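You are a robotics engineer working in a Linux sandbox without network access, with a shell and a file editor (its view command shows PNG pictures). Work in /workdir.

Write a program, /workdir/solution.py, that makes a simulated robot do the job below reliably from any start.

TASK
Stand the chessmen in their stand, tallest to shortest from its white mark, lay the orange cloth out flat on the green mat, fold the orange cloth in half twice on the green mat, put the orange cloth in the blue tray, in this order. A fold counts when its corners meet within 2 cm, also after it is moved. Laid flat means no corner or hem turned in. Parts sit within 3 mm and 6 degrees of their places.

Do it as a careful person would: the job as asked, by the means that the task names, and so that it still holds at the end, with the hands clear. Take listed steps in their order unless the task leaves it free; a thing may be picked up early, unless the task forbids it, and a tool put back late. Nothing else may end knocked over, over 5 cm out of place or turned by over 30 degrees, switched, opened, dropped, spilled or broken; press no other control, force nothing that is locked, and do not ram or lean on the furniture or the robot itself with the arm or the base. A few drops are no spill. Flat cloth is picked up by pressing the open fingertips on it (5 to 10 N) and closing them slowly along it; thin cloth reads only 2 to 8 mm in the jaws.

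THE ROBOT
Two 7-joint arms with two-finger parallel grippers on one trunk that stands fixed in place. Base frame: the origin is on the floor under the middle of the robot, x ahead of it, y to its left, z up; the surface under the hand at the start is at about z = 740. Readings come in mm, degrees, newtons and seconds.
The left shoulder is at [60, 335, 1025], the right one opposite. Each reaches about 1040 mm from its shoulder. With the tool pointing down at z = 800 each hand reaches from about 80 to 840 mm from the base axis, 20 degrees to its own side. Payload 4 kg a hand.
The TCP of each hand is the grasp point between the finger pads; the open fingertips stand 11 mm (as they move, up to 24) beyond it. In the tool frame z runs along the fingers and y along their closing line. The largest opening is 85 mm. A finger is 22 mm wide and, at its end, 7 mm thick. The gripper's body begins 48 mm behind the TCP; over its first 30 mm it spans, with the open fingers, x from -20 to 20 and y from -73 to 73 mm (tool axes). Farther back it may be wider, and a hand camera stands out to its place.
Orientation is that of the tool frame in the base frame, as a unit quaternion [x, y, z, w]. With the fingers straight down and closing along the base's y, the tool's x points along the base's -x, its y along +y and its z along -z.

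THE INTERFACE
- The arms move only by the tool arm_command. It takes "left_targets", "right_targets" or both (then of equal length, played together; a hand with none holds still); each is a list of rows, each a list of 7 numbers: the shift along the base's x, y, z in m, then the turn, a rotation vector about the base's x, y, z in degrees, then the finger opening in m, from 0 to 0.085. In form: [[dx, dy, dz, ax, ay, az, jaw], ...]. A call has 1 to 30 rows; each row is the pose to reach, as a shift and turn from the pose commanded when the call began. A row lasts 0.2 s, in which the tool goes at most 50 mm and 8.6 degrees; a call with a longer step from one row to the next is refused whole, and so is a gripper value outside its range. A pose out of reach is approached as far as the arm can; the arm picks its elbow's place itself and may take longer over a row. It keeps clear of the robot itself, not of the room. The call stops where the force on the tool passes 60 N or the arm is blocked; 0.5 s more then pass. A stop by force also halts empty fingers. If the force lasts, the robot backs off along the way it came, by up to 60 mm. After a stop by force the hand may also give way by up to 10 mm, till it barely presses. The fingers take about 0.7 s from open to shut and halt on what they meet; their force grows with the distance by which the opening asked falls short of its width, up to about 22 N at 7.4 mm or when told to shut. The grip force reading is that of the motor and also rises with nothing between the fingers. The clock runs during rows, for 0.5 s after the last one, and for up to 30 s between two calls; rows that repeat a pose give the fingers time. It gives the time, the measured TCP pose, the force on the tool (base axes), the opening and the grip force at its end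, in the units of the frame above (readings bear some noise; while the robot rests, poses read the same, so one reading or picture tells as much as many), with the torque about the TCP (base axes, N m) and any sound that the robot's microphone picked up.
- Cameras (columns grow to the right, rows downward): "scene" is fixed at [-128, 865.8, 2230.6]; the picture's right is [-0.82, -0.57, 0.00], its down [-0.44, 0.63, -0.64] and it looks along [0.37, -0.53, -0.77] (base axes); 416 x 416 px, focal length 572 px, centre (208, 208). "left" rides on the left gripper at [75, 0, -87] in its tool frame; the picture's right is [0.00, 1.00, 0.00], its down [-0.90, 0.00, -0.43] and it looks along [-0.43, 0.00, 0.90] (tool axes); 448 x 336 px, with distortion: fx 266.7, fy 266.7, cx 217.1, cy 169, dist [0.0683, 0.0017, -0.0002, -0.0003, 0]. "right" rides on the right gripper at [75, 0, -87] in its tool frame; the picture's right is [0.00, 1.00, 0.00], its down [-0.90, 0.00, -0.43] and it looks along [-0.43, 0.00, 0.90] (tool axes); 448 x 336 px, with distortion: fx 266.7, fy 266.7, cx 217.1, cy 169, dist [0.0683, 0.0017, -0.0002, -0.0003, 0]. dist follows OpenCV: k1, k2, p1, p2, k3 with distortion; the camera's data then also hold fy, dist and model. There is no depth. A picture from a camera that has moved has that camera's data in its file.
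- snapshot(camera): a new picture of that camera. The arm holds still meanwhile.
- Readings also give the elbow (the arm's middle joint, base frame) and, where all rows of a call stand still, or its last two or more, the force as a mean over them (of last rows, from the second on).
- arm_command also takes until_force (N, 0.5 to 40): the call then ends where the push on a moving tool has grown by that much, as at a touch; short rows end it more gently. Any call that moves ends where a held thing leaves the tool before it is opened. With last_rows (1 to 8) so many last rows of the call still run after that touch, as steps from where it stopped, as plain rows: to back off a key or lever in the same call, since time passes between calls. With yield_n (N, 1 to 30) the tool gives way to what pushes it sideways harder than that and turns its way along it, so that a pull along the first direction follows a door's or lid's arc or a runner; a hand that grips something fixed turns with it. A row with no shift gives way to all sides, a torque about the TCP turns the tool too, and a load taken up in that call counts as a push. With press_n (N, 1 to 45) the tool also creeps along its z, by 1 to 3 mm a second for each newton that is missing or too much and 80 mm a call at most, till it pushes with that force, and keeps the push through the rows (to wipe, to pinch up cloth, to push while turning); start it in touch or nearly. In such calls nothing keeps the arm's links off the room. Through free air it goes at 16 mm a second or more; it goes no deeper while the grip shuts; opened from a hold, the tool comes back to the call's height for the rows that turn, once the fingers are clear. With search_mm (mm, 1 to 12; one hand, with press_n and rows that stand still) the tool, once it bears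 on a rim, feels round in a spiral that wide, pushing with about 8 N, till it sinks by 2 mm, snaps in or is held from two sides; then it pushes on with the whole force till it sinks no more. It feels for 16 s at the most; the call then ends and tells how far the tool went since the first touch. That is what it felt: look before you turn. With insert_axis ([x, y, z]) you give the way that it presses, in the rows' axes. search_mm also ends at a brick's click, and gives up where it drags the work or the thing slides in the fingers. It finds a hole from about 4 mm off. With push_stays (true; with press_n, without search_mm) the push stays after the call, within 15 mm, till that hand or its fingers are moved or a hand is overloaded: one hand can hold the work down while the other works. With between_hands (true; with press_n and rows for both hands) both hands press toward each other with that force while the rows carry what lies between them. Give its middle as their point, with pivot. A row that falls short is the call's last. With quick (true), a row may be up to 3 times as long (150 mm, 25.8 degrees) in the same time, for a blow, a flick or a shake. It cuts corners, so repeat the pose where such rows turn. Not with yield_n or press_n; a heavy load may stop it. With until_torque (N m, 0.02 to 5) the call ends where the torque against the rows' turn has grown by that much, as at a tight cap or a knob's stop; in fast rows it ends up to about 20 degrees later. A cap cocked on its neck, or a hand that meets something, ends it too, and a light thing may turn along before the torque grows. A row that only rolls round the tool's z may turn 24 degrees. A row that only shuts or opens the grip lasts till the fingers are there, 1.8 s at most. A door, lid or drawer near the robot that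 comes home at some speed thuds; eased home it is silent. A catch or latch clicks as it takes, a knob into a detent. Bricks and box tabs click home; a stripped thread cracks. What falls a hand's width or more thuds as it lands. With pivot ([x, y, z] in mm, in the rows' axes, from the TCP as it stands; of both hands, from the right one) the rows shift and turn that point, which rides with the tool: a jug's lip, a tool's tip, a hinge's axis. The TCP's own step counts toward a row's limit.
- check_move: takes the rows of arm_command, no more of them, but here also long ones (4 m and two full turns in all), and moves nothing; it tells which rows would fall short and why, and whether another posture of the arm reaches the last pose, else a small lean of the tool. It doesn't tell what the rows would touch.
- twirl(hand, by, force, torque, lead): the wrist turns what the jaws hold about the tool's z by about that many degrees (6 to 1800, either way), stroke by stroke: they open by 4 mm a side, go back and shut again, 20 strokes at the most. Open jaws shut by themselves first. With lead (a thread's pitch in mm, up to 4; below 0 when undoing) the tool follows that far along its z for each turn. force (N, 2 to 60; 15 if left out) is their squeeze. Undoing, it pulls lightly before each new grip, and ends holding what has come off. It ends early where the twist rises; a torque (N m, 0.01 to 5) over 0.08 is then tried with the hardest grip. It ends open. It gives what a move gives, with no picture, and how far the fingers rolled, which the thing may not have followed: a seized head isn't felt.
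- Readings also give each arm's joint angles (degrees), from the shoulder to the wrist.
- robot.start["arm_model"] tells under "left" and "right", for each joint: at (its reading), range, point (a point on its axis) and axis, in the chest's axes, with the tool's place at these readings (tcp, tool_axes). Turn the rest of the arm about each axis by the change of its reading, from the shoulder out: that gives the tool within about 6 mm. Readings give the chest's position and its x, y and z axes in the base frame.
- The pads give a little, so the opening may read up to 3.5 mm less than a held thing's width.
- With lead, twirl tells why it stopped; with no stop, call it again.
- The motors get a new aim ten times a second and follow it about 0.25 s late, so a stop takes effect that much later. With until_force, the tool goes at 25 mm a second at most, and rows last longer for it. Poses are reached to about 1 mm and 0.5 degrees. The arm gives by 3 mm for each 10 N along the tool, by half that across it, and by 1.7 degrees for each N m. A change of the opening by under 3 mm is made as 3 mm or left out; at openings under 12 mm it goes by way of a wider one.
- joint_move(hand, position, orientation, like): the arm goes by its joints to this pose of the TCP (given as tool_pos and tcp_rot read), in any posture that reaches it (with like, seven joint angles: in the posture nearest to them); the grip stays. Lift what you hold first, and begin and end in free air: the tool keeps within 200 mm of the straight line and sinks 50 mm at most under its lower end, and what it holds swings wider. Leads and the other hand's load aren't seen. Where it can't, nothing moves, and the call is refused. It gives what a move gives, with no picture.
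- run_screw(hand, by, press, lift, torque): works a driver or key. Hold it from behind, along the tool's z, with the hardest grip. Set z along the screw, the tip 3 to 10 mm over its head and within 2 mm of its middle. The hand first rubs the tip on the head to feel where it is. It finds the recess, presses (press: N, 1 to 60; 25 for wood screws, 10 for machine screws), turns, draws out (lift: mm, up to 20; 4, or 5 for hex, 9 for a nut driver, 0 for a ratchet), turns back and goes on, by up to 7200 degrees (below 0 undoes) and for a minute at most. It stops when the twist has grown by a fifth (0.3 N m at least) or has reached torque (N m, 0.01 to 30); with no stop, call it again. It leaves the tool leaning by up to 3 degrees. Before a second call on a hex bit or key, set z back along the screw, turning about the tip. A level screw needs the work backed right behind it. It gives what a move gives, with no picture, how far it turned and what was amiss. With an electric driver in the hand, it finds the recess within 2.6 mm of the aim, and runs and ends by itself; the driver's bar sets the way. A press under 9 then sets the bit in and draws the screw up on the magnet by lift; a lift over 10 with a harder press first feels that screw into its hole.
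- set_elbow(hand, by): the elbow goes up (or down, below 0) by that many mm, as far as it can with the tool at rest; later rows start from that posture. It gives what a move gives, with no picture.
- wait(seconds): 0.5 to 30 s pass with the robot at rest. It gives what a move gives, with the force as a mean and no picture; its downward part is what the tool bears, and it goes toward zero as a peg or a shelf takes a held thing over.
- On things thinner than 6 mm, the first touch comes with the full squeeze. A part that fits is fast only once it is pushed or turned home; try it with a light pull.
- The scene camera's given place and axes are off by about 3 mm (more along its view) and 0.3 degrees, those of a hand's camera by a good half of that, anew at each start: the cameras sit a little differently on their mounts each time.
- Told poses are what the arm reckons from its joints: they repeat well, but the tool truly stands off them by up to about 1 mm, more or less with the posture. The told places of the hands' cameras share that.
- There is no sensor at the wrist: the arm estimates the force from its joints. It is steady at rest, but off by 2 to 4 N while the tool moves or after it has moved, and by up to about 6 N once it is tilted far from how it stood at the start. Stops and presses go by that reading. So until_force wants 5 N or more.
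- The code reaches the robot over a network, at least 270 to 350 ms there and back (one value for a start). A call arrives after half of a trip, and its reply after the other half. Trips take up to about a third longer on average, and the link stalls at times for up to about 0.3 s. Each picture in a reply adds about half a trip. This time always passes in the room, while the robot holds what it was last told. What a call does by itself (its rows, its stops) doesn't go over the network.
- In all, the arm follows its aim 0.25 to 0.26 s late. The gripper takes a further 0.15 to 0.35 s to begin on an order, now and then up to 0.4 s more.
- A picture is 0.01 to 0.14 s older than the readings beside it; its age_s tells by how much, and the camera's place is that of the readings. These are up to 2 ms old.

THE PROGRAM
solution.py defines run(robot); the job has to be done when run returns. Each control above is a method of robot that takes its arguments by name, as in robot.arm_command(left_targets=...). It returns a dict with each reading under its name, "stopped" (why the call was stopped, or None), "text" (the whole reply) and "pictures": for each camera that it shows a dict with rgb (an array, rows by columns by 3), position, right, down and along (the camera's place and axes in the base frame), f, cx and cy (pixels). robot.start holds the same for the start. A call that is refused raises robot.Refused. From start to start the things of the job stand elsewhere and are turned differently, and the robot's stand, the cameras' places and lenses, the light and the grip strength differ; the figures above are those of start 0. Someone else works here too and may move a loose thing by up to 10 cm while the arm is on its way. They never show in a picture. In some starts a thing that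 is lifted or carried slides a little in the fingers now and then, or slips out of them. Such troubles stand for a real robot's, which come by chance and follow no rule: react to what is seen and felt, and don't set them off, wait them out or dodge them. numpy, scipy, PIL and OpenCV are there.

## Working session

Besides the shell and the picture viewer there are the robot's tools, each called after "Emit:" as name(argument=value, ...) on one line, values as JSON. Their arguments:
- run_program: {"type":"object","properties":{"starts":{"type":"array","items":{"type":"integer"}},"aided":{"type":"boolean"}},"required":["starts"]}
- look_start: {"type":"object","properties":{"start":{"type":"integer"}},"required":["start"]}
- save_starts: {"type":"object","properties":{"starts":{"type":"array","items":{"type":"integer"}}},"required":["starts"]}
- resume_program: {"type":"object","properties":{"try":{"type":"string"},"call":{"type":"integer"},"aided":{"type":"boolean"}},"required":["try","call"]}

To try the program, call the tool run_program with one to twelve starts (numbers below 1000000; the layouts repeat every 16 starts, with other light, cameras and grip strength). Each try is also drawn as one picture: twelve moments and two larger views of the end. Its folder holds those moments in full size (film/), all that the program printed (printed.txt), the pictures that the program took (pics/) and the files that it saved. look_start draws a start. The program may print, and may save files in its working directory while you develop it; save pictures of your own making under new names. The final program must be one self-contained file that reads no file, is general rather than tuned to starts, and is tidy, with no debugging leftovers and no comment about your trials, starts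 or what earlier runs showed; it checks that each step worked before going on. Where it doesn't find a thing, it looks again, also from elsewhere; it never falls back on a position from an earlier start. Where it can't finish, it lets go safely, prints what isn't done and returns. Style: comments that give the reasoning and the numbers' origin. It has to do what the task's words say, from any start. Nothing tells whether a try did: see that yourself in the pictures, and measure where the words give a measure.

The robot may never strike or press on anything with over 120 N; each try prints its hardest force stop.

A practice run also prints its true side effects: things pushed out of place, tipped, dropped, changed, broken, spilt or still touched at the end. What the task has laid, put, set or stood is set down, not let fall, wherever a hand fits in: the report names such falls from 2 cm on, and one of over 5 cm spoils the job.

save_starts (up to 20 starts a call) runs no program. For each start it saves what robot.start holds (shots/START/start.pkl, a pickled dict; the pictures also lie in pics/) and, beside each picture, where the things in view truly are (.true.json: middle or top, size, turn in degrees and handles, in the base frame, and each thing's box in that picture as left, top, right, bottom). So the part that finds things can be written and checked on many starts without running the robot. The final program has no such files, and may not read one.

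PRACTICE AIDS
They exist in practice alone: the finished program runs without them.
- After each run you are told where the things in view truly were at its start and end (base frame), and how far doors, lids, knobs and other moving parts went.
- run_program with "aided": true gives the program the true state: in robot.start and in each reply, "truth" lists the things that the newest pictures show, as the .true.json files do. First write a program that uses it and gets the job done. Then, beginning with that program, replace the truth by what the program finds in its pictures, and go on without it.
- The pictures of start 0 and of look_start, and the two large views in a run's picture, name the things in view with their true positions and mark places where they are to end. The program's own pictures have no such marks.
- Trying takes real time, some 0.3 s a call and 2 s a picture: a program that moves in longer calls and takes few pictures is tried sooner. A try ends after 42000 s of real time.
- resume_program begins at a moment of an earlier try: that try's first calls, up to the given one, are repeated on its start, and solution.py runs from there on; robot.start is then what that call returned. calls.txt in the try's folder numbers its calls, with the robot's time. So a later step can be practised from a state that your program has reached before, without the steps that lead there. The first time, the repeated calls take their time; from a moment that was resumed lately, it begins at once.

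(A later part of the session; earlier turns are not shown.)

```bash
cd /workdir && ls runs/086_start71 | grep -v "^map" | head -20; cat runs/086_start71/printed.txt | head; grep -v "^  go t" runs/086_start69/log.txt | grep -vE "^    >|   stand|rings|   lean|   guess" | cut -d'|' -f1 | cut -c1-260 | awk '/MAP/{exit} {print}' | head -150
```

```text
calls.txt
film
film.png
log.txt
pics
printed.txt
solution.py
the chessmen aren't all in their stand
time
mat [[510. 21.5] 0.00] leaflet [[688. 328.] 0.00]
 stand 0.28 [193.1 36.8]
 guess [350. 432. 740.] pawn [352.1 431. 740. ] share 0.93 tilt 0.00 [-1947.2 -1949.2 -922.4 -1296.7 0. ]
 guess [448. 368. 740.] bishop [446.8 363.6 740. ] share 0.92 tilt 0.00 [-1282.8 -1022.1 0. -276.8 -808.8]
 guess [402. 342. 740.] king [403.2 340.4 740. ] share 0.95 tilt 0.00 [0. -290.6 -2186.5 -1702.8 -3201. ]
 guess [370. 224. 740.] queen [374.8 218.5 740. ] share 0.96 tilt 0.00 [-259.1 0. -1912.1 -1324.3 -2463.1]
 guess [414. 412. 740.] pawn [415. 409.3 740. ] share 0.93 tilt 0.00 [-1962. -1812.6 -728.7 -1050. 0. ]
 guess [350. 348. 740.] rook [354.1 346.2 740. ] share 0.91 tilt 0.00 [-1749.4 -1326.5 -424.1 0. -1449.1]
row brass t66 [320.4 379.8 858.9] w85.0 [[king [403.2 340.4 780. ] 0.00] [queen [374.8 218.5 774.5] 0.00] [bishop [446.8 363.6 770. ] 0.00] [rook [354.1 346.2 765. ] 0.00] [pawn [352.1 431. 761. ] 0.00] [pawn [415. 409.3 761. ] 0.00]] 
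hover king t69 [403.8 340.5 870.6] w31.6 [403. 340.4 780. ] 0.94 77.90 15.11 
closed none t74 [402.5 339.7 806.3] w17.2 
above king t78 [636.1 329.4 913. ] w17.2 [576. 412.6] 125.70 0.26 
over king t82 [636.6 327.7 851.2] w17.2 [-0.6 -0.2] 126.10 
down king t87 [636.5 327.8 818.1] w17.2 8.20 [0 0] 
hover queen t92 [374.2 218.9 871. ] w31.6 [375. 219. 774.5] 0.92 81.69 104.25 
closed none t97 [374.8 218.6 802. ] w18.3 
above queen t101 [613.4 362.3 909.1] w18.3 [576. 412.6] 125.70 0.23 
over queen t105 [613. 361.4 846.9] w18.3 [-1.2 0.6] 124.72 
down queen t110 [612.4 362. 813.9] w18.3 8.10 [0 0] 
hover bishop t115 [446.4 364.1 871.1] w31.6 [445.8 363.4 770. ] 0.91 81.23 24.39 
closed none t120 [445.5 363.5 792. ] w16.8 
above bishop t124 [588.2 395.2 899.5] w16.8 [575.6 412.8] 126.00 0.23 
over bishop t127 [587.7 394.9 836.3] w16.8 [-0.2 0.8] 123.54 
down bishop t132 [587.8 395.9 804. ] w16.8 8.00 [0 0] 
hover rook t138 [353.9 346.2 871. ] w32.0 [354.1 345.7 765. ] 0.90 79.17 58.63 
closed none t143 [354. 345.3 792.1] w18.3 
above rook t147 [563.9 429.6 899.2] w18.3 [575.8 412.6] 126.00 0.19 
 stand 0.28 [102.6 39.9]
above rook t166 [562.2 429.4 900.7] w18.3 [575.7 412.5] 125.90 0.18 
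 stand 0.33 [66.8 35.9]
above rook t188 [562.1 432.3 900.6] w18.3 [576.6 412.8] 127.40 0.18 
 stand 0.31 [117.3 41.2]
over rook t208 [560.6 433.4 836.8] w18.3 [1.9 -3.5] 122.87 
down rook t213 [562.5 429.3 805.4] w18.3 6.70 [0 0] 
hover rook t226 [549.4 141.3 871. ] w32.0 [549. 141.5 769. ] 0.96 80.45 108.17 
closed none t232 [548.7 141.4 796.2] w18.3 
above rook t236 [561.5 433.5 899.9] w18.3 [573.6 415.4] 125.70 0.15 
 stand 0.28 [97.5 38.5]
above rook t256 [560.7 432.2 900.2] w18.3 [575.8 412.6] 125.80 0.18 
 stand 0.32 [64.6 39.4]
above rook t275 [562. 430.4 899.4] w18.3 [575.4 412.7] 126.00 0.19 
 stand 0.30 [144.1 39.3]
over rook t295 [561.1 432.4 837.1] w18.3 [1. -2.1] 123.18 
down rook t299 [562.3 430.3 816.4] w18.3 -4.20 [0 0] 
hover rook t311 [551. 141.2 869.8] w32.0 [549.2 142. 769. ] 0.97 80.45 108.17 
closed none t316 [548.9 141.4 796.6] w18.3 
above rook t321 [560.4 432.8 901.5] w18.3 [573.8 414.8] 125.70 0.17 
 stand 0.28 [99.8 37.5]
above rook t341 [562.3 431.1 900.8] w18.3 [575.9 412.3] 126.00 0.18 
 stand 0.32 [86.1 39.5]
above rook t361 [562.5 430.8 900.9] w18.3 [575.4 412.5] 125.70 0.16 
 stand 0.30 [101.9 39.5]
over rook t383 [561.5 433.1 837.4] w18.3 [1.4 -4.1] 123.03 
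down rook t388 [563.5 429.2 806.1] w18.3 6.50 [0 0] 
LOOK AGAIN the rook doesn't go into its hole brass t399 [549.5 142.4 871.8] w32.0 
 stand 0.30 [96.5 39.1]
 lean 0.81
 guess [635.1 328.8 752. ] king [636.4 327.6 752. ] share 0.91 tilt 0.00 [0. -2.3 -664.3 -513.9 -1144. ]
 lean 0.85
 guess [610.7 362.9 752. ] queen [611.7 362.5 752. ] share 0.93 tilt 0.00 [-268.7 0. -678.3 -494.7 -1241.5]
 lean 0.85
 guess [586.2 397.1 752. ] bishop [586.9 396.9 752. ] share 0.91 tilt 0.00 [-1138. -1041.7 0. -206.5 -756. ]
 guess [350. 432. 740.] pawn [351.9 430.4 740. ] share 0.93 tilt 0.00 [-1005.5 -917.4 -318.6 -502.7 0. ]
 guess [414. 410. 740.] pawn [413.8 408.9 740. ] share 0.92 tilt 0.00 [-1595.8 -1517. -488.5 -832.5 0. ]
 guess [550. 146. 744.] rook [549.5 143.3 744. ] share 0.95 tilt 0.00 [-403.7 -284. -131.4 0. -379. ]
row brass t442 [452.3 522.8 858.3] w84.6 [[king [636.4 327.6 792. ] 0.00] [queen [611.7 362.5 786.5] 0.00] [bishop [586.9 396.9 782. ] 0.00] [rook [549.5 143.3 769. ] 0.00] [pawn [413.8 408.9 761. ] 0.00] [pawn [351.9 430.4 761. ] 0.00]] 
hover rook t450 [549.2 142.3 870.7] w32.4 [549. 143. 769.] 0.97 80.61 108.68 
closed none t455 [549.1 143.7 796.3] w18.3 
above rook t460 [561.7 430.5 900.9] w18.3 [575.8 412.5] 126.00 0.18 
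 stand 0.28 [103.5 39.5]
above rook t481 [561.7 431.5 901.5] w18.3 [575.7 412.3] 126.00 0.18 
 stand 0.32 [69.9 39. ]
above rook t501 [562.1 431.3 900.3] w18.3 [575.8 412.4] 125.90 0.17 
 stand 0.32 [148.5 41.6]
over rook t524 [560.3 433.7 838.1] w0.0 None 128.30 
hover rook t527 [549.6 142.7 870.5] w32.0 [549.5 141.3 769. ] -0.97 80.61 108.68 
LOOK AGAIN the rook isn't where it was brass t527 [549.6 142.7 870.5] w32.0 
 stand 0.32 [122.4 35.3]
 lean 0.81
 guess [635.9 328.6 752. ] queen [637.2 328.9 752. ] share 0.93 tilt 0.00 [-2.2 0. -677.9 -539. -1147.9]
 lean 0.85
 guess [611.4 362.7 752. ] queen [611.8 362.5 752. ] share 0.93 tilt 0.00 [-275.9 0. -669. -488. -1235.6]
 lean 0.85
 guess [586.8 396.8 752. ] bishop [586.8 397.2 752. ] share 0.91 tilt 0.00 [-1246.3 -1103.2 0. -215.3 -776.6]
 guess [440. 306. 740.] rook [440.9 302.4 740. ] share 0.92 tilt 0.00 [-856.8 -691.5 -280.1 0. -938.4]
 guess [414. 410. 740.] pawn [414.2 409.2 740. ] share 0.94 tilt 0.00 [-2161. -2106.3 -807.7 -1234.1 0. ]
 guess [352. 432. 740.] pawn [352. 430.4 740. ] share 0.93 tilt 0.00 [-1045.7 -951.8 -327.3 -517. 0. ]
row brass t569 [452.6 522.4 858.6] w85.0 [[king [636.4 327.7 792. ] 0.00] [queen [611.8 362.5 786.5] 0.00] [bishop [586.8 397.2 782. ] 0.00] [rook [440.9 302.4 765. ] 0.00] [pawn [414.2 409.2 761. ] 0.00] [pawn [352. 430.4 761. ] 0.00]] 
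hover rook t578 [441.1 302. 871.1] w32.0 [441.4 302.1 765. ] 0.90 82.10 84.50 
closed none t583 [441.4 302.3 791.6] w18.7 
LOOK AGAIN stopped in row 3 (left hand): the held thing left the tool; the commanded pose is now the measured one brass t584 [441. 302. 900.7] w0.0 
 > stopped in row 3 (left hand): the held thing left the tool; the commanded pose is now the measured one
 stand 0.31 [158.4 41.1]
 lean 0.80
 guess [635.4 330. 752. ] king [636.4 327.8 752. ] share 0.91 tilt 0.00 [0. -0.7 -683.7 -525. -1169.9]
 lean 0.87
 guess [610.9 364. 752. ] queen [612.4 363.1 752. ] share 0.93 tilt 0.00 [-251.8 0. -666. -494.3 -1229.1]
 lean 0.85
 guess [586.3 398.1 752. ] bishop [587. 397. 752.] share 0.91 tilt 0.00 [-1241.4 -1098.5 0. -208.4 -769.5]
 guess [414. 410. 740.] pawn [414. 409.1 740. ] share 0.94 tilt 0.00 [-1798.7 -1703.4 -542.6 -903.2 0. ]
 guess [352. 430. 740.] pawn [352. 430.2 740. ] share 0.93 tilt 0.00 [-1026.9 -937.7 -327.7 -514. 0. ]
 guess [500. 288. 740.] pawn [496.6 285.9 740. ] share 0.31 tilt 0.00 [-2594.8 -2511.4 -872.8 -1907.3 0. ]
 guess [470. 296. 740.] pawn [472.5 292.4 740. ] share 0.39 tilt 0.00 [-2043.9 -1936.7 -902.6 -1295.2 0. ]
 lying [484.9 292.6 749. ] rook [485.7 290.9 749. ] [1. -0.3 0. ] 0.92
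row brass t635 [493.4 326.3 857.9] w85.0 [[king [636.4 327.8 792. ] 0.00] [queen [612.4 363.1 786.5] 0.00] [bishop [587. 397. 782.] 0.00] [rook [485.7 290.9 749. ] 90.00] [pawn [414. 409.1 761. ] 0.00] [pawn [352. 430.2 761. ] 0.00]] 
hover pawn t638 [413.7 409.4 871.7] w31.6 [414.5 408.6 761. ] 0.91 78.82 31.72 
closed none t643 [414.9 408.3 785.8] w16.8 
LOOK AGAIN stopped in row 3 (left hand): the held thing left the tool; the commanded pose is now the measured one brass t644 [414.5 408.3 893.7] w0.0 
 > stopped in row 3 (left hand): the held thing left the tool; the commanded pose is now the measured one
 stand 0.28 [124.4 46. ]
 lean 0.80
 guess [634.9 329.7 752. ] queen [637.4 328.6 752. ] share 0.93 tilt 0.00 [-2.7 0. -669.7 -529. -1122.5]
 lean 0.87
 guess [610.3 363.8 752. ] queen [612.5 363. 752. ] share 0.93 tilt 0.00 [-269.8 0. -670.9 -494.1 -1239.1]
 lean 0.85
 guess [585.8 397.8 752. ] bishop [586.9 396.9 752. ] share 0.92 tilt 0.00 [-1212.5 -1078.8 0. -208.3 -781.2]
 guess [352. 430. 740.] pawn [351.5 431.1 740. ] share 0.94 tilt 0.00 [-1033.5 -970.4 -401.6 -628.7 0. ]
 guess [470. 294. 740.] pawn [471. 293.4 740. ] share 0.45 tilt 0.00 [-1558.9 -1444.5 -821.4 -1098.7 0. ]
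 guess [500. 286. 740.] pawn [499.9 286.4 740. ] share 0.40 tilt 0.00 [-2036.9 -1889.5 -733.2 -1060.1 0. ]
 guess [416. 384. 740.] pawn [416.1 373.5 740. ] share 0.42 tilt 0.00 [-1479.2 -1349.7 -651.8 -941.3 0. ]
 guess [420. 370. 740.] pawn [417. 370.5 740. ] share 0.25 tilt 0.00 [-1441.7 -1314.9 -613.2 -902.8 0. ]
 lying [417. 379. 749.] pawn [417.3 377.3 749. ] [0.3 -0.9 0. ] 0.89
 lying [484.4 292.4 749. ] rook [485.9 290.7 749. ] [1. -0.3 0. ] 0.92
row brass t703 [492.9 326.1 858. ] w85.0 [[king [636.2 327.7 792. ] 0.00] [queen [612.5 363. 786.5] 0.00] [bishop [586.9 396.9 782. ] 0.00] [rook [485.9 290.7 749. ] 90.00] [pawn [351.5 431.1 761. ] 0.00] [pawn [417.3 377.3 749. ] 90.00]] 
hover pawn t706 [351.2 431.1 871.6] w31.6 [351.7 429.4 761. ] 0.91 80.25 38.07 
closed none t711 [352.6 429.5 786.2] w16.8 
above pawn t715 [536.6 465.9 893.9] w16.8 [575.7 412.1] 125.70 0.23 
over pawn t718 [538.2 462.8 831.6] w16.8 [-0.3 1.5] 126.77 
down pawn t724 [538. 464.1 798.4] w16.8 7.80 [0 0] 
lies rook t729 [494. 324.4 858.7] w84.6 [485.6 290.9 749. ] [1. -0.3 0. ] 0.92 
carry rook t729 [494. 324.4 858.7] w84.6 [502. 286.4 766. ] 164.66 40.59 
closed none t740 [502.1 286.1 767.2] w18.7 
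lies rook t760 [536.7 111.6 858.5] w85.0 [504.1 127.2 753. ] [0.4 0.9 0. ] 0.98 
closed none t771 [513.9 150.4 771.4] w18.7 
raised rook t775 [503.7 127.1 807. ] w18.7 
put rook t778 [504. 127.1 796.8] w18.7 1.92 
hover rook t784 [511.2 142.9 870.9] w32.0 [510.2 143.2 769. ] 0.97 78.91 147.12 
closed none t788 [509.7 143.2 795.4] w18.7 
above rook t792 [563.9 428.9 898.2] w18.7 [576.1 412.3] 125.90 0.20 
 stand 0.28 [99.8 40.5]
above rook t810 [561.2 430.6 899.7] w18.7 [575.8 412.4] 126.30 0.19 
 stand 0.34 [73.4 36.2]
above rook t830 [561.2 432.1 899.9] w0.0 [575.8 412.3] 125.70 0.19 
 stand 0.31 [147.3 39.3]
over rook t850 [561.3 432. 837.3] w0.0 None 128.05 
hover rook t853 [510.1 142.3 870.8] w32.0 [510.4 132.9 769. ] -0.97 78.91 147.12 
LOOK AGAIN the rook isn't where it was brass t853 [510.1 142.3 870.8] w32.0 
 stand 0.32 [103.3 37.7]
 lean 0.81
 guess [635.4 328.4 752. ] king [636.4 327.9 752. ] share 0.91 tilt 0.00 [0. -9.3 -675.6 -540.1 -1153.2]
```

```bash
cd /workdir && ls runs/086_start71/film | head -30; ls runs/086_start71/pics | tail -20; grep "guess \[456. 534\|lying" runs/086_start71/log.txt | tail -5 | cut -c1-200; grep -E "^row" runs/086_start71/log.txt | tail -1 | cut -c1-900
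```

```text
00_0s.png
01_51s.png
02_86s.png
03_149s.png
04_238s.png
05_334s.png
06_511s.png
07_664s.png
08_821s.png
09_1016s.png
10_1187s.png
11_1424s.png
828_left.json
828_left.png
830_left.json
830_left.png
835_left.json
835_left.png
838_left.json
838_left.png
847_right.json
847_right.png
849_right.json
849_right.png
851_right.json
851_right.png
853_right.json
853_right.png
855_right.json
855_right.png
857_right.json
857_right.png
 guess [456. 534. 740.] pawn [457.7 539. 740. ] share 0.58 tilt 0.00 [-85.4 -92.1 -67.3 -85.4 0. ]
 guess [456. 534. 740.] pawn [457.7 539.2 740. ] share 0.57 tilt 0.00 [-69.5 -73.5 -53.6 -67. 0. ]
 guess [456. 534. 740.] pawn [457.7 539. 740. ] share 0.57 tilt 0.00 [-76.4 -80.3 -62.7 -76.8 0. ]
 lying [655.9 158.3 749. ] king [657.4 154.6 749. ] [0.6 -0.8 0. ] 0.92
 guess [456. 534. 740.] pawn [457.7 539. 740. ] share 0.55 tilt 0.00 [-65.9 -72.8 -60.5 -73.9 0. ]
row brass t1362 [616.4 480.5 858.9] w85.0 [[king [621.7 214.1 792. ] 0.00] None [bishop [628.4 254.6 782. ] 0.00] [rook [633.7 297.3 777. ] 0.00] [pawn [640.9 337.3 773. ] 0.00] [pawn [646.8 379.2 773. ] 0.00]] | [[[630. 275. 750.] 82.00] [[620. 213. 792.] 0] [[482. 546. 749.] 92] [[627. 254. 782.] 0] [[632. 296. 777.] 0] [[645. 379. 773.] 0] [[639. 337. 773.] 0]]
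```

View /workdir/runs/086_start71/film.png

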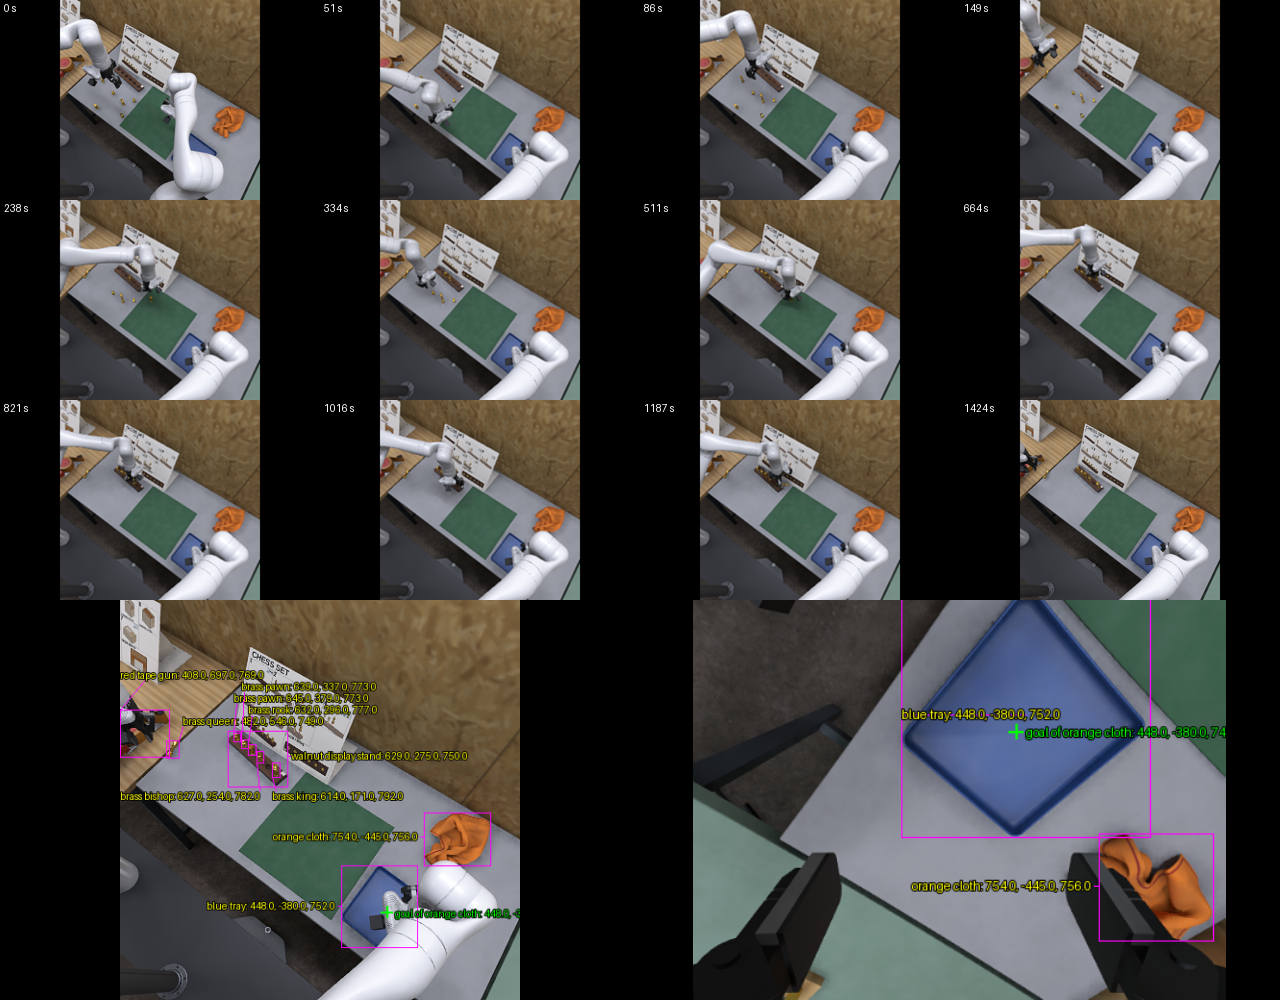

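```bash
cd /workdir && tail -12 runs/086_start67/log.txt | cut -c1-330; tail -12 runs/086_start67/printed.txt; tail -4 runs/086_start67/calls.txt | cut -c1-600; echo; for d in runs/086_*; do echo $d $(grep -c "left the tool" $d/log.txt) $(grep -c "thud" $d/log.txt) $(grep "^above" $d/log.txt | cut -d'|' -f1 | awk '{print $NF}' | sort -n | head -3 | tr '\n' ' '); done
```

```text
  go t673 r [344 94 784] y-90 l0 F [1.6 -0.2 0.5] w85.1
MAP 12 stack t673 open 0.05 [[[343 122] 0.99 F e7]] | [[[345 129 760] [340 130 749] [358 130 746] [358 122 745]] 768.00 0.28]
  go t675 r [344 95 851] y-90 l0 F [1.9 0.2 1.7] w85.1
plain [162.5 158.4] 0.91 0
tray [417.5 -267.5] -14.00
plan right [495. 2.1] 0.00
  go t684 r [496 2 860] y-130 l4 F [1.1 0.1 -0.2] w50.4
  go t686 r [496 2 770] y-130 l4 F [0.6 0.8 3.2] w50.4
  press t687 r [496 2 768] y-130 l4 F [1.1 -0.2 7. ] w50.4
PINCHED3 c701 22.00 1.50 [[[344 128 755] [342 130 747] [359 130 747] [358 122 745]] top 774.00 max 17.89 pairs 8.06 [[-14 6 10] [-16 8 2] [1 8 2] [0 0 0]]]
  go t706 r [611 -222 875] y-157 l30 F [2.3 1.6 1.8] w1.5
OVER3 c706 22.00 1.50 [[[574 -89 763] [574 -83 753] [579 -86 749] [573 -91 747]] top 855.00 max 8.06 pairs 5.83 [[1 2 16] [1 8 6] [6 5 2] [0 0 0]]]
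  File "solution.py", line 175, in follow
    stopped = self.play({hand: [self.pose(hand)] + way[first:first + 22] for hand, way in poses.items()},
                        **options)
  File "solution.py", line 187, in play
    return self.note(self.robot.arm_command(**rows, **options))
                     ~~~~~~~~~~~~~~~~~~~~~~^^^^^^^^^^^^^^^^^^^
           ~~~~~~~~~~~~^^
Refused: row 1 steps farther than a row can; nothing moved
335 701.1 s snapshot
336 705.6 s arm_command
337 706.0 s snapshot
338 711.1 s arm_command

runs/086_start64 3 0 0.28 0.30 0.31
runs/086_start65 4 0 0.26 0.30 0.30
runs/086_start66 2 0 0.25 0.29 0.30
runs/086_start67 0 0 0.24 0.25 0.25
runs/086_start68 3 0 0.26 0.29 0.30
runs/086_start69 6 0 0.15 0.16 0.17
runs/086_start70 4 0 0.25 0.26 0.26
runs/086_start71 8 1 0.24 0.24 0.26
runs/086_start73 1 0 0.24 0.28 0.31
runs/086_start74 0 0 0.22 0.25 0.25
runs/086_start77 7 0 0.26 0.28 0.28
runs/086_start79 0 0 0.26 0.30 0.32
```

```bash
cd /workdir && cat runs/086_*/log.txt | grep "^    >" | sed -E 's/[0-9.]+/N/g' | sort | uniq -c | sort -rn | head -30 | cut -c1-230
```

```text
(no output)
```

```bash
cd /workdir && cat runs/086_*/log.txt | grep -E "^ +> " | sed -E 's/[0-9.]+/N/g' | sort | uniq -c | sort -rn | head -30 | cut -c1-230; for d in runs/086_*; do echo $d; grep -E "left the tool" $d/log.txt | grep -v "^ *>" | cut -d'|' -f1 | cut -c1-200| sed 's/the held thing left the tool; the commanded pose is now the measured one//'; done
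```

```text
    111  > stops so far: N, the hardest at N N
     17  > stopped in row N (left hand): the held thing left the tool; the commanded pose is now the measured one
     14  > left hand out of reach, approached as far as the arm can: row N (row N: joint N at its end (N is at the shoulder); short by N mm and N degrees)
      6  > stopped in row N (right hand): the held thing left the tool; the commanded pose is now the measured one
      2  > stopped in row N (left hand): the force on the tool passed its limit at N N (the readings are from after the stop); the commanded pose is now the measured one
      2  > left hand out of reach, approached as far as the arm can: row N (row N: the arm would meet the other arm; short by N mm and N degrees)
      1  > heard: thud
runs/086_start64
LOOK AGAIN stopped in row 5 (left hand):  brass t117 [552.3 287.4 838.7] w4.9 
runs/086_start65
LOOK AGAIN stopped in row 3 (left hand):  brass t140 [690.5 118.4 900.2] w0.0 
LOOK AGAIN stopped in row 18 (left hand):  brass t288 [529.9 -0.4 816.9] w0.0 
runs/086_start66
runs/086_start67
runs/086_start68
LOOK AGAIN stopped in row 3 (left hand):  brass t70 [461.5 317.8 914.9] w0.0 
runs/086_start69
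LOOK AGAIN stopped in row 3 (left hand):  brass t584 [441. 302. 900.7] w0.0 
LOOK AGAIN stopped in row 3 (left hand):  brass t644 [414.5 408.3 893.7] w0.0 
LOOK AGAIN stopped in row 4 (left hand):  brass t1008 [419.4 360.7 881.9] w0.0 
runs/086_start70
LOOK AGAIN stopped in row 3 (left hand):  brass t115 [725.4 188.6 900.3] w0.0 
LOOK AGAIN stopped in row 5 (left hand):  brass t179 [641.4 346.3 839.3] w4.8 
runs/086_start71
LOOK AGAIN stopped in row 3 (left hand):  brass t72 [460.4 178.5 913.8] w0.0 
LOOK AGAIN stopped in row 5 (left hand):  brass t130 [596.2 259.8 910.4] w0.0 
LOOK AGAIN stopped in row 3 (left hand):  brass t238 [590.1 41.5 900.9] w0.0 
LOOK AGAIN stopped in row 3 (left hand):  brass t1118 [614.6 173. 910.9] w0.0 
runs/086_start73
runs/086_start74
runs/086_start77
LOOK AGAIN stopped in row 4 (left hand):  brass t136 [528.4 227.7 900.2] w0.0 
LOOK AGAIN stopped in row 3 (left hand):  brass t254 [413.7 -4.7 900.3] w0.0 
runs/086_start79
```

```bash
cd /workdir && python3 -c "
import pickle,glob
s=pickle.load(open(sorted(glob.glob('shots/*/start.pkl'))[0],'rb'))
m=s['arm_model']['right']
print(m if not isinstance(m,dict) else {k:v for k,v in m.items()})
"; grep -B3 "out of reach" runs/086_*/log.txt | cut -c1-250 | head -70; grep -A4 "OVER3" runs/086_*/log.txt | grep "go t" | cut -c1-120
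```

```text
{'at': [-20.07, 28.83, -53.87, 83.4, 23.32, 79.52, 145.37], 'range': [[-175.0, 175.0], [-126.0, 126.0], [-175.0, 175.0], [2.0, 145.0], [-175.0, 175.0], [-117.0, 117.0], [-175.0, 175.0]], 'point': [[60.0, -330.0, -128.4], [58.2, -335.0, 0.0], [151.3, -375.9, 184.3], [243.6, -405.6, 371.1], [409.3, -284.1, 335.7], [495.0, -224.8, 316.4], [494.9, -224.6, 149.0]], 'axis': [[0.0, 0.0, 1.0], [0.3432, 0.9393, 0.0], [-0.453, 0.1655, -0.876], [-0.4623, 0.7966, 0.3895], [-0.8093, -0.5585, 0.1818], [-0.568, 0.8231, 0.0002], [0.0, -0.0003, 1.0]], 'slides': [False, False, False, False, False, False, False], 'tcp': [494.9, -224.6, 6.9], 'tool_axes': [[-1.0, 0.0004, 0.0], [0.0004, 1.0, 0.0003], [0.0, 0.0003, -1.0]]}
runs/086_start65/log.txt-lay True 231.23 [True True]
runs/086_start65/log.txt-  go t588 l [654 -22 773] y90 l1 F [-0.9 -0.6 -0.9] w2.6 r [654 -255 774] y-90 l0 F [-2.1 -1.3 0.1] w8.9
runs/086_start65/log.txt-  let go t591 l [698 -22 823] y90 l0 F [0.2 0.2 -0.2] w45.2 r [699 -255 834] y-90 l0 F [-1.2 -1.5 -1.1] w44.9
runs/086_start65/log.txt: > left hand out of reach, approached as far as the arm can: row 5 (row 5: joint 4 at its end (1 is at the shoulder); short by 11.0 mm and 0.0 degrees)
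--
runs/086_start65/log.txt-lay True 253.17 [True True]
runs/086_start65/log.txt-  go t635 l [653 -12 773] y90 l0 F [0.3 -1.9 -1.1] w2.3 r [653 -266 773] y-90 l0 F [-1.4 -1.4 0.1] w2.3
runs/086_start65/log.txt-  let go t637 l [698 -11 853] y90 l0 F [0.2 -0.7 -2.2] w45.2 r [699 -266 864] y-90 l0 F [-2.2 -0.7 -0.3] w45.5
runs/086_start65/log.txt: > left hand out of reach, approached as far as the arm can: row 6 (row 6: joint 4 at its end (1 is at the shoulder); short by 11.0 mm and 0.0 degrees)
--
runs/086_start70/log.txt-lay True 232.20 [True False]
runs/086_start70/log.txt-  go t568 l [704 100 773] y90 l0 F [-0.6 -0.8 -0.6] w2.1 r [706 -133 782] y-90 l1 F [1.2 0.2 9.9] w3.2
runs/086_start70/log.txt-  let go t571 l [747 101 844] y90 l0 F [1.5 -1.1 -2.7] w45.2 r [748 -134 864] y-90 l0 F [-1.3 -0.2 0.5] w44.8
runs/086_start70/log.txt: > left hand out of reach, approached as far as the arm can: row 6 (row 6: joint 4 at its end (1 is at the shoulder); short by 20.0 mm and 0.0 degrees)
--
runs/086_start70/log.txt-lay True 260.07 [True True]
runs/086_start70/log.txt-  go t618 l [704 90 774] y90 l0 F [0.4 -0.8 -0.2] w2.5 r [703 -170 774] y-90 l0 F [-1.9 -0.1 -0.5] w2.9
runs/086_start70/log.txt-  let go t620 l [747 91 834] y90 l0 F [0.1 -0.3 -1.3] w45.6 r [748 -170 864] y-90 l0 F [1.7 1.5 0.2] w45.2
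runs/086_start70/log.txt: > left hand out of reach, approached as far as the arm can: row 6 (row 6: joint 4 at its end (1 is at the shoulder); short by 30.0 mm and 0.0 degrees)
--
runs/086_start70/log.txt-  lifted t810 r [636 -40 794] y-181 l0 F [-1.5 -0.8 -0.4] w2.5
runs/086_start70/log.txt-PINCHED C c810 2.10 2.50 [[[501 80 748] [494 85 746] [497 -168 745] [503 -155 748]] top 794.00 max 253.02 pairs 14.32]
runs/086_start70/log.txt-  go t812 l [488 -38 906] y-0 l18 F [0. 0.1 -0.4] w2.1 r [636 -40 918] y-181 l0 F [-3.1 0.1 1. ] w2.5
runs/086_start70/log.txt: > left hand out of reach, approached as far as the arm can: row 6 (row 6: the arm would meet the other arm; short by 15.0 mm and 0.0 degrees)
--
runs/086_start74/log.txt-lay True 245.53 [True True]
runs/086_start74/log.txt-  go t399 l [705 35 773] y90 l1 F [-0.9 0.8 0.8] w2.4 r [704 -212 773] y-90 l0 F [-0.2 2.2 -1.7] w12.0
runs/086_start74/log.txt-  let go t401 l [731 36 776] y90 l0 F [-1.4 1.6 -1.5] w45.1 r [750 -211 783] y-90 l0 F [0.7 2.1 -1.4] w45.1
runs/086_start74/log.txt: > left hand out of reach, approached as far as the arm can: row 3 (row 3: joint 4 at its end (1 is at the shoulder); short by 20.0 mm and 0.0 degrees)
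--
runs/086_start74/log.txt-lay True 257.37 [True True]
runs/086_start74/log.txt-  go t443 l [705 40 774] y90 l0 F [-3.3 -2.3 0.6] w2.4 r [705 -217 774] y-90 l0 F [-0.6 4.6 -0.1] w1.9
runs/086_start74/log.txt-  let go t445 l [733 41 777] y90 l0 F [-1.9 0.2 0.1] w45.6 r [750 -218 783] y-90 l0 F [-0.1 0.1 1.3] w44.9
runs/086_start74/log.txt: > left hand out of reach, approached as far as the arm can: row 3 (row 3: joint 4 at its end (1 is at the shoulder); short by 18.0 mm and 0.0 degrees)
--
runs/086_start74/log.txt-lay True 255.60 [True True]
runs/086_start74/log.txt-  go t489 l [703 39 773] y90 l0 F [-1.8 -2.1 0.5] w2.4 r [704 -217 773] y-90 l0 F [0.4 2.6 -0.2] w2.9
runs/086_start74/log.txt-  let go t491 l [733 40 777] y90 l0 F [-2.5 0.8 -1.8] w45.1 r [749 -217 784] y-90 l0 F [-0.1 2.4 0.1] w44.9
runs/086_start74/log.txt: > left hand out of reach, approached as far as the arm can: row 3 (row 3: joint 4 at its end (1 is at the shoulder); short by 17.0 mm and 0.0 degrees)
--
runs/086_start74/log.txt-lay True 259.77 [True True]
runs/086_start74/log.txt-  go t540 l [704 41 774] y90 l0 F [-1.6 0.5 0. ] w2.4 r [704 -219 774] y-90 l0 F [-0.5 1.7 1.4] w2.4
runs/086_start74/log.txt-  let go t542 l [734 42 778] y90 l0 F [-2.1 1.2 0.9] w44.9 r [749 -219 784] y-90 l0 F [0.3 1.5 -0.4] w45.6
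runs/086_start74/log.txt: > left hand out of reach, approached as far as the arm can: row 3 (row 3: joint 4 at its end (1 is at the shoulder); short by 16.0 mm and 0.0 degrees)
--
runs/086_start74/log.txt-lay True 256.04 [True True]
runs/086_start74/log.txt-  go t591 l [704 40 773] y90 l0 F [-1.7 -1.1 0.6] w2.4 r [705 -218 774] y-90 l0 F [-2.1 2.9 -0.1] w2.9
runs/086_start74/log.txt-  let go t593 l [734 41 778] y90 l0 F [-2.1 0.6 -0.3] w45.1 r [750 -217 784] y-90 l0 F [0.3 -0.1 -0.2] w45.6
runs/086_start74/log.txt: > left hand out of reach, approached as far as the arm can: row 3 (row 3: joint 4 at its end (1 is at the shoulder); short by 17.0 mm and 0.0 degrees)
--
runs/086_start74/log.txt-lay True 255.87 [True True]
runs/086_start74/log.txt-  go t643 l [704 40 774] y90 l0 F [-0.3 -0.4 -1.2] w2.4 r [704 -217 774] y-90 l0 F [-2. 2.1 0.2] w2.4
runs/086_start74/log.txt-  let go t645 l [734 40 778] y90 l0 F [-3.5 0.1 -1.6] w45.1 r [749 -218 784] y-90 l0 F [0.5 2.5 0.1] w45.6
runs/086_start74/log.txt: > left hand out of reach, approached as far as the arm can: row 3 (row 3: joint 4 at its end (1 is at the shoulder); short by 16.0 mm and 0.0 degrees)
--
runs/086_start74/log.txt-lay True 255.80 [True True]
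runs/086_start74/log.txt-  go t692 l [704 39 773] y90 l0 F [-0.9 0.4 -0.7] w2.4 r [704 -217 773] y-90 l0 F [-0.5 2.8 0.7] w2.4
runs/086_start74/log.txt-  let go t694 l [733 40 777] y90 l0 F [0.2 1.6 -0.1] w45.1 r [748 -218 783] y-90 l0 F [-0.1 2.3 0.1] w45.1
runs/086_start74/log.txt: > left hand out of reach, approached as far as the arm can: row 3 (row 3: joint 4 at its end (1 is at the shoulder); short by 17.0 mm and 0.0 degrees)
--
runs/086_start74/log.txt-lay True 255.70 [True True]
runs/086_start74/log.txt-  go t744 l [704 40 774] y90 l0 F [-1.3 0.2 0.2] w2.4 r [705 -217 773] y-90 l0 F [-0.1 1.4 0.9] w2.4
runs/086_start74/log.txt-  let go t746 l [734 41 778] y90 l0 F [-1.2 -1.4 -1. ] w45.1 r [750 -217 783] y-90 l0 F [0.8 1.3 -0.2] w45.6
runs/086_start74/log.txt: > left hand out of reach, approached as far as the arm can: row 3 (row 3: joint 4 at its end (1 is at the shoulder); short by 16.0 mm and 0.0 degrees)
--
runs/086_start74/log.txt-lay True 252.03 [True True]
runs/086_start74/log.txt-  go t795 l [704 37 774] y90 l0 F [-2.7 -1. -0.7] w2.4 r [704 -215 773] y-90 l0 F [-0.5 5.2 -0.4] w2.4
runs/086_start74/log.txt-  let go t797 l [732 39 776] y90 l0 F [-0.7 1.4 -1.5] w44.9 r [749 -217 784] y-90 l0 F [1. 0.8 -0.4] w45.1
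runs/086_start74/log.txt: > left hand out of reach, approached as far as the arm can: row 3 (row 3: joint 4 at its end (1 is at the shoulder); short by 19.0 mm and 0.0 degrees)
--
runs/086_start64/log.txt-  go t720 r [549 -466 779] y-132 l30 F [0.2 0.3 -0.8] w4.2
runs/086_start64/log.txt-  go t725 r [572 -490 866] y-132 l26 F [0.3 -1. -1.8] w21.7
runs/086_start66/log.txt-  go t835 r [500 -399 779] y-130 l30 F [1.4 -0.3 -0.8] w3.5
runs/086_start66/log.txt-  go t840 r [526 -422 865] y-130 l30 F [4.2 -1.2 -2. ] w21.6
runs/086_start70/log.txt-  go t894 r [599 -474 778] y-154 l30 F [-1.3 -0.2 0.7] w3.2
runs/086_start70/log.txt-  go t899 r [613 -505 864] y-154 l29 F [-1.5 1.9 -0.3] w22.4
runs/086_start73/log.txt-  go t799 r [507 -318 779] y-130 l30 F [1. 3.6 0.3] w2.7
runs/086_start73/log.txt-  go t804 r [534 -341 864] y-130 l30 F [0.7 3. -1.1] w21.6
runs/086_start74/log.txt-  go t1135 r [489 -450 778] y-230 l30 F [0.9 2.8 1.7] w2.4
runs/086_start74/log.txt-  go t1141 r [463 -472 865] y-230 l30 F [0.5 1.5 -0.1] w22.3
runs/086_start79/log.txt-  go t858 r [562 -531 778] y-146 l30 F [0.1 -0.3 3.3] w3.1
runs/086_start79/log.txt-  go t863 r [581 -561 866] y-146 l25 F [0.2 0.4 2. ] w22.0
```

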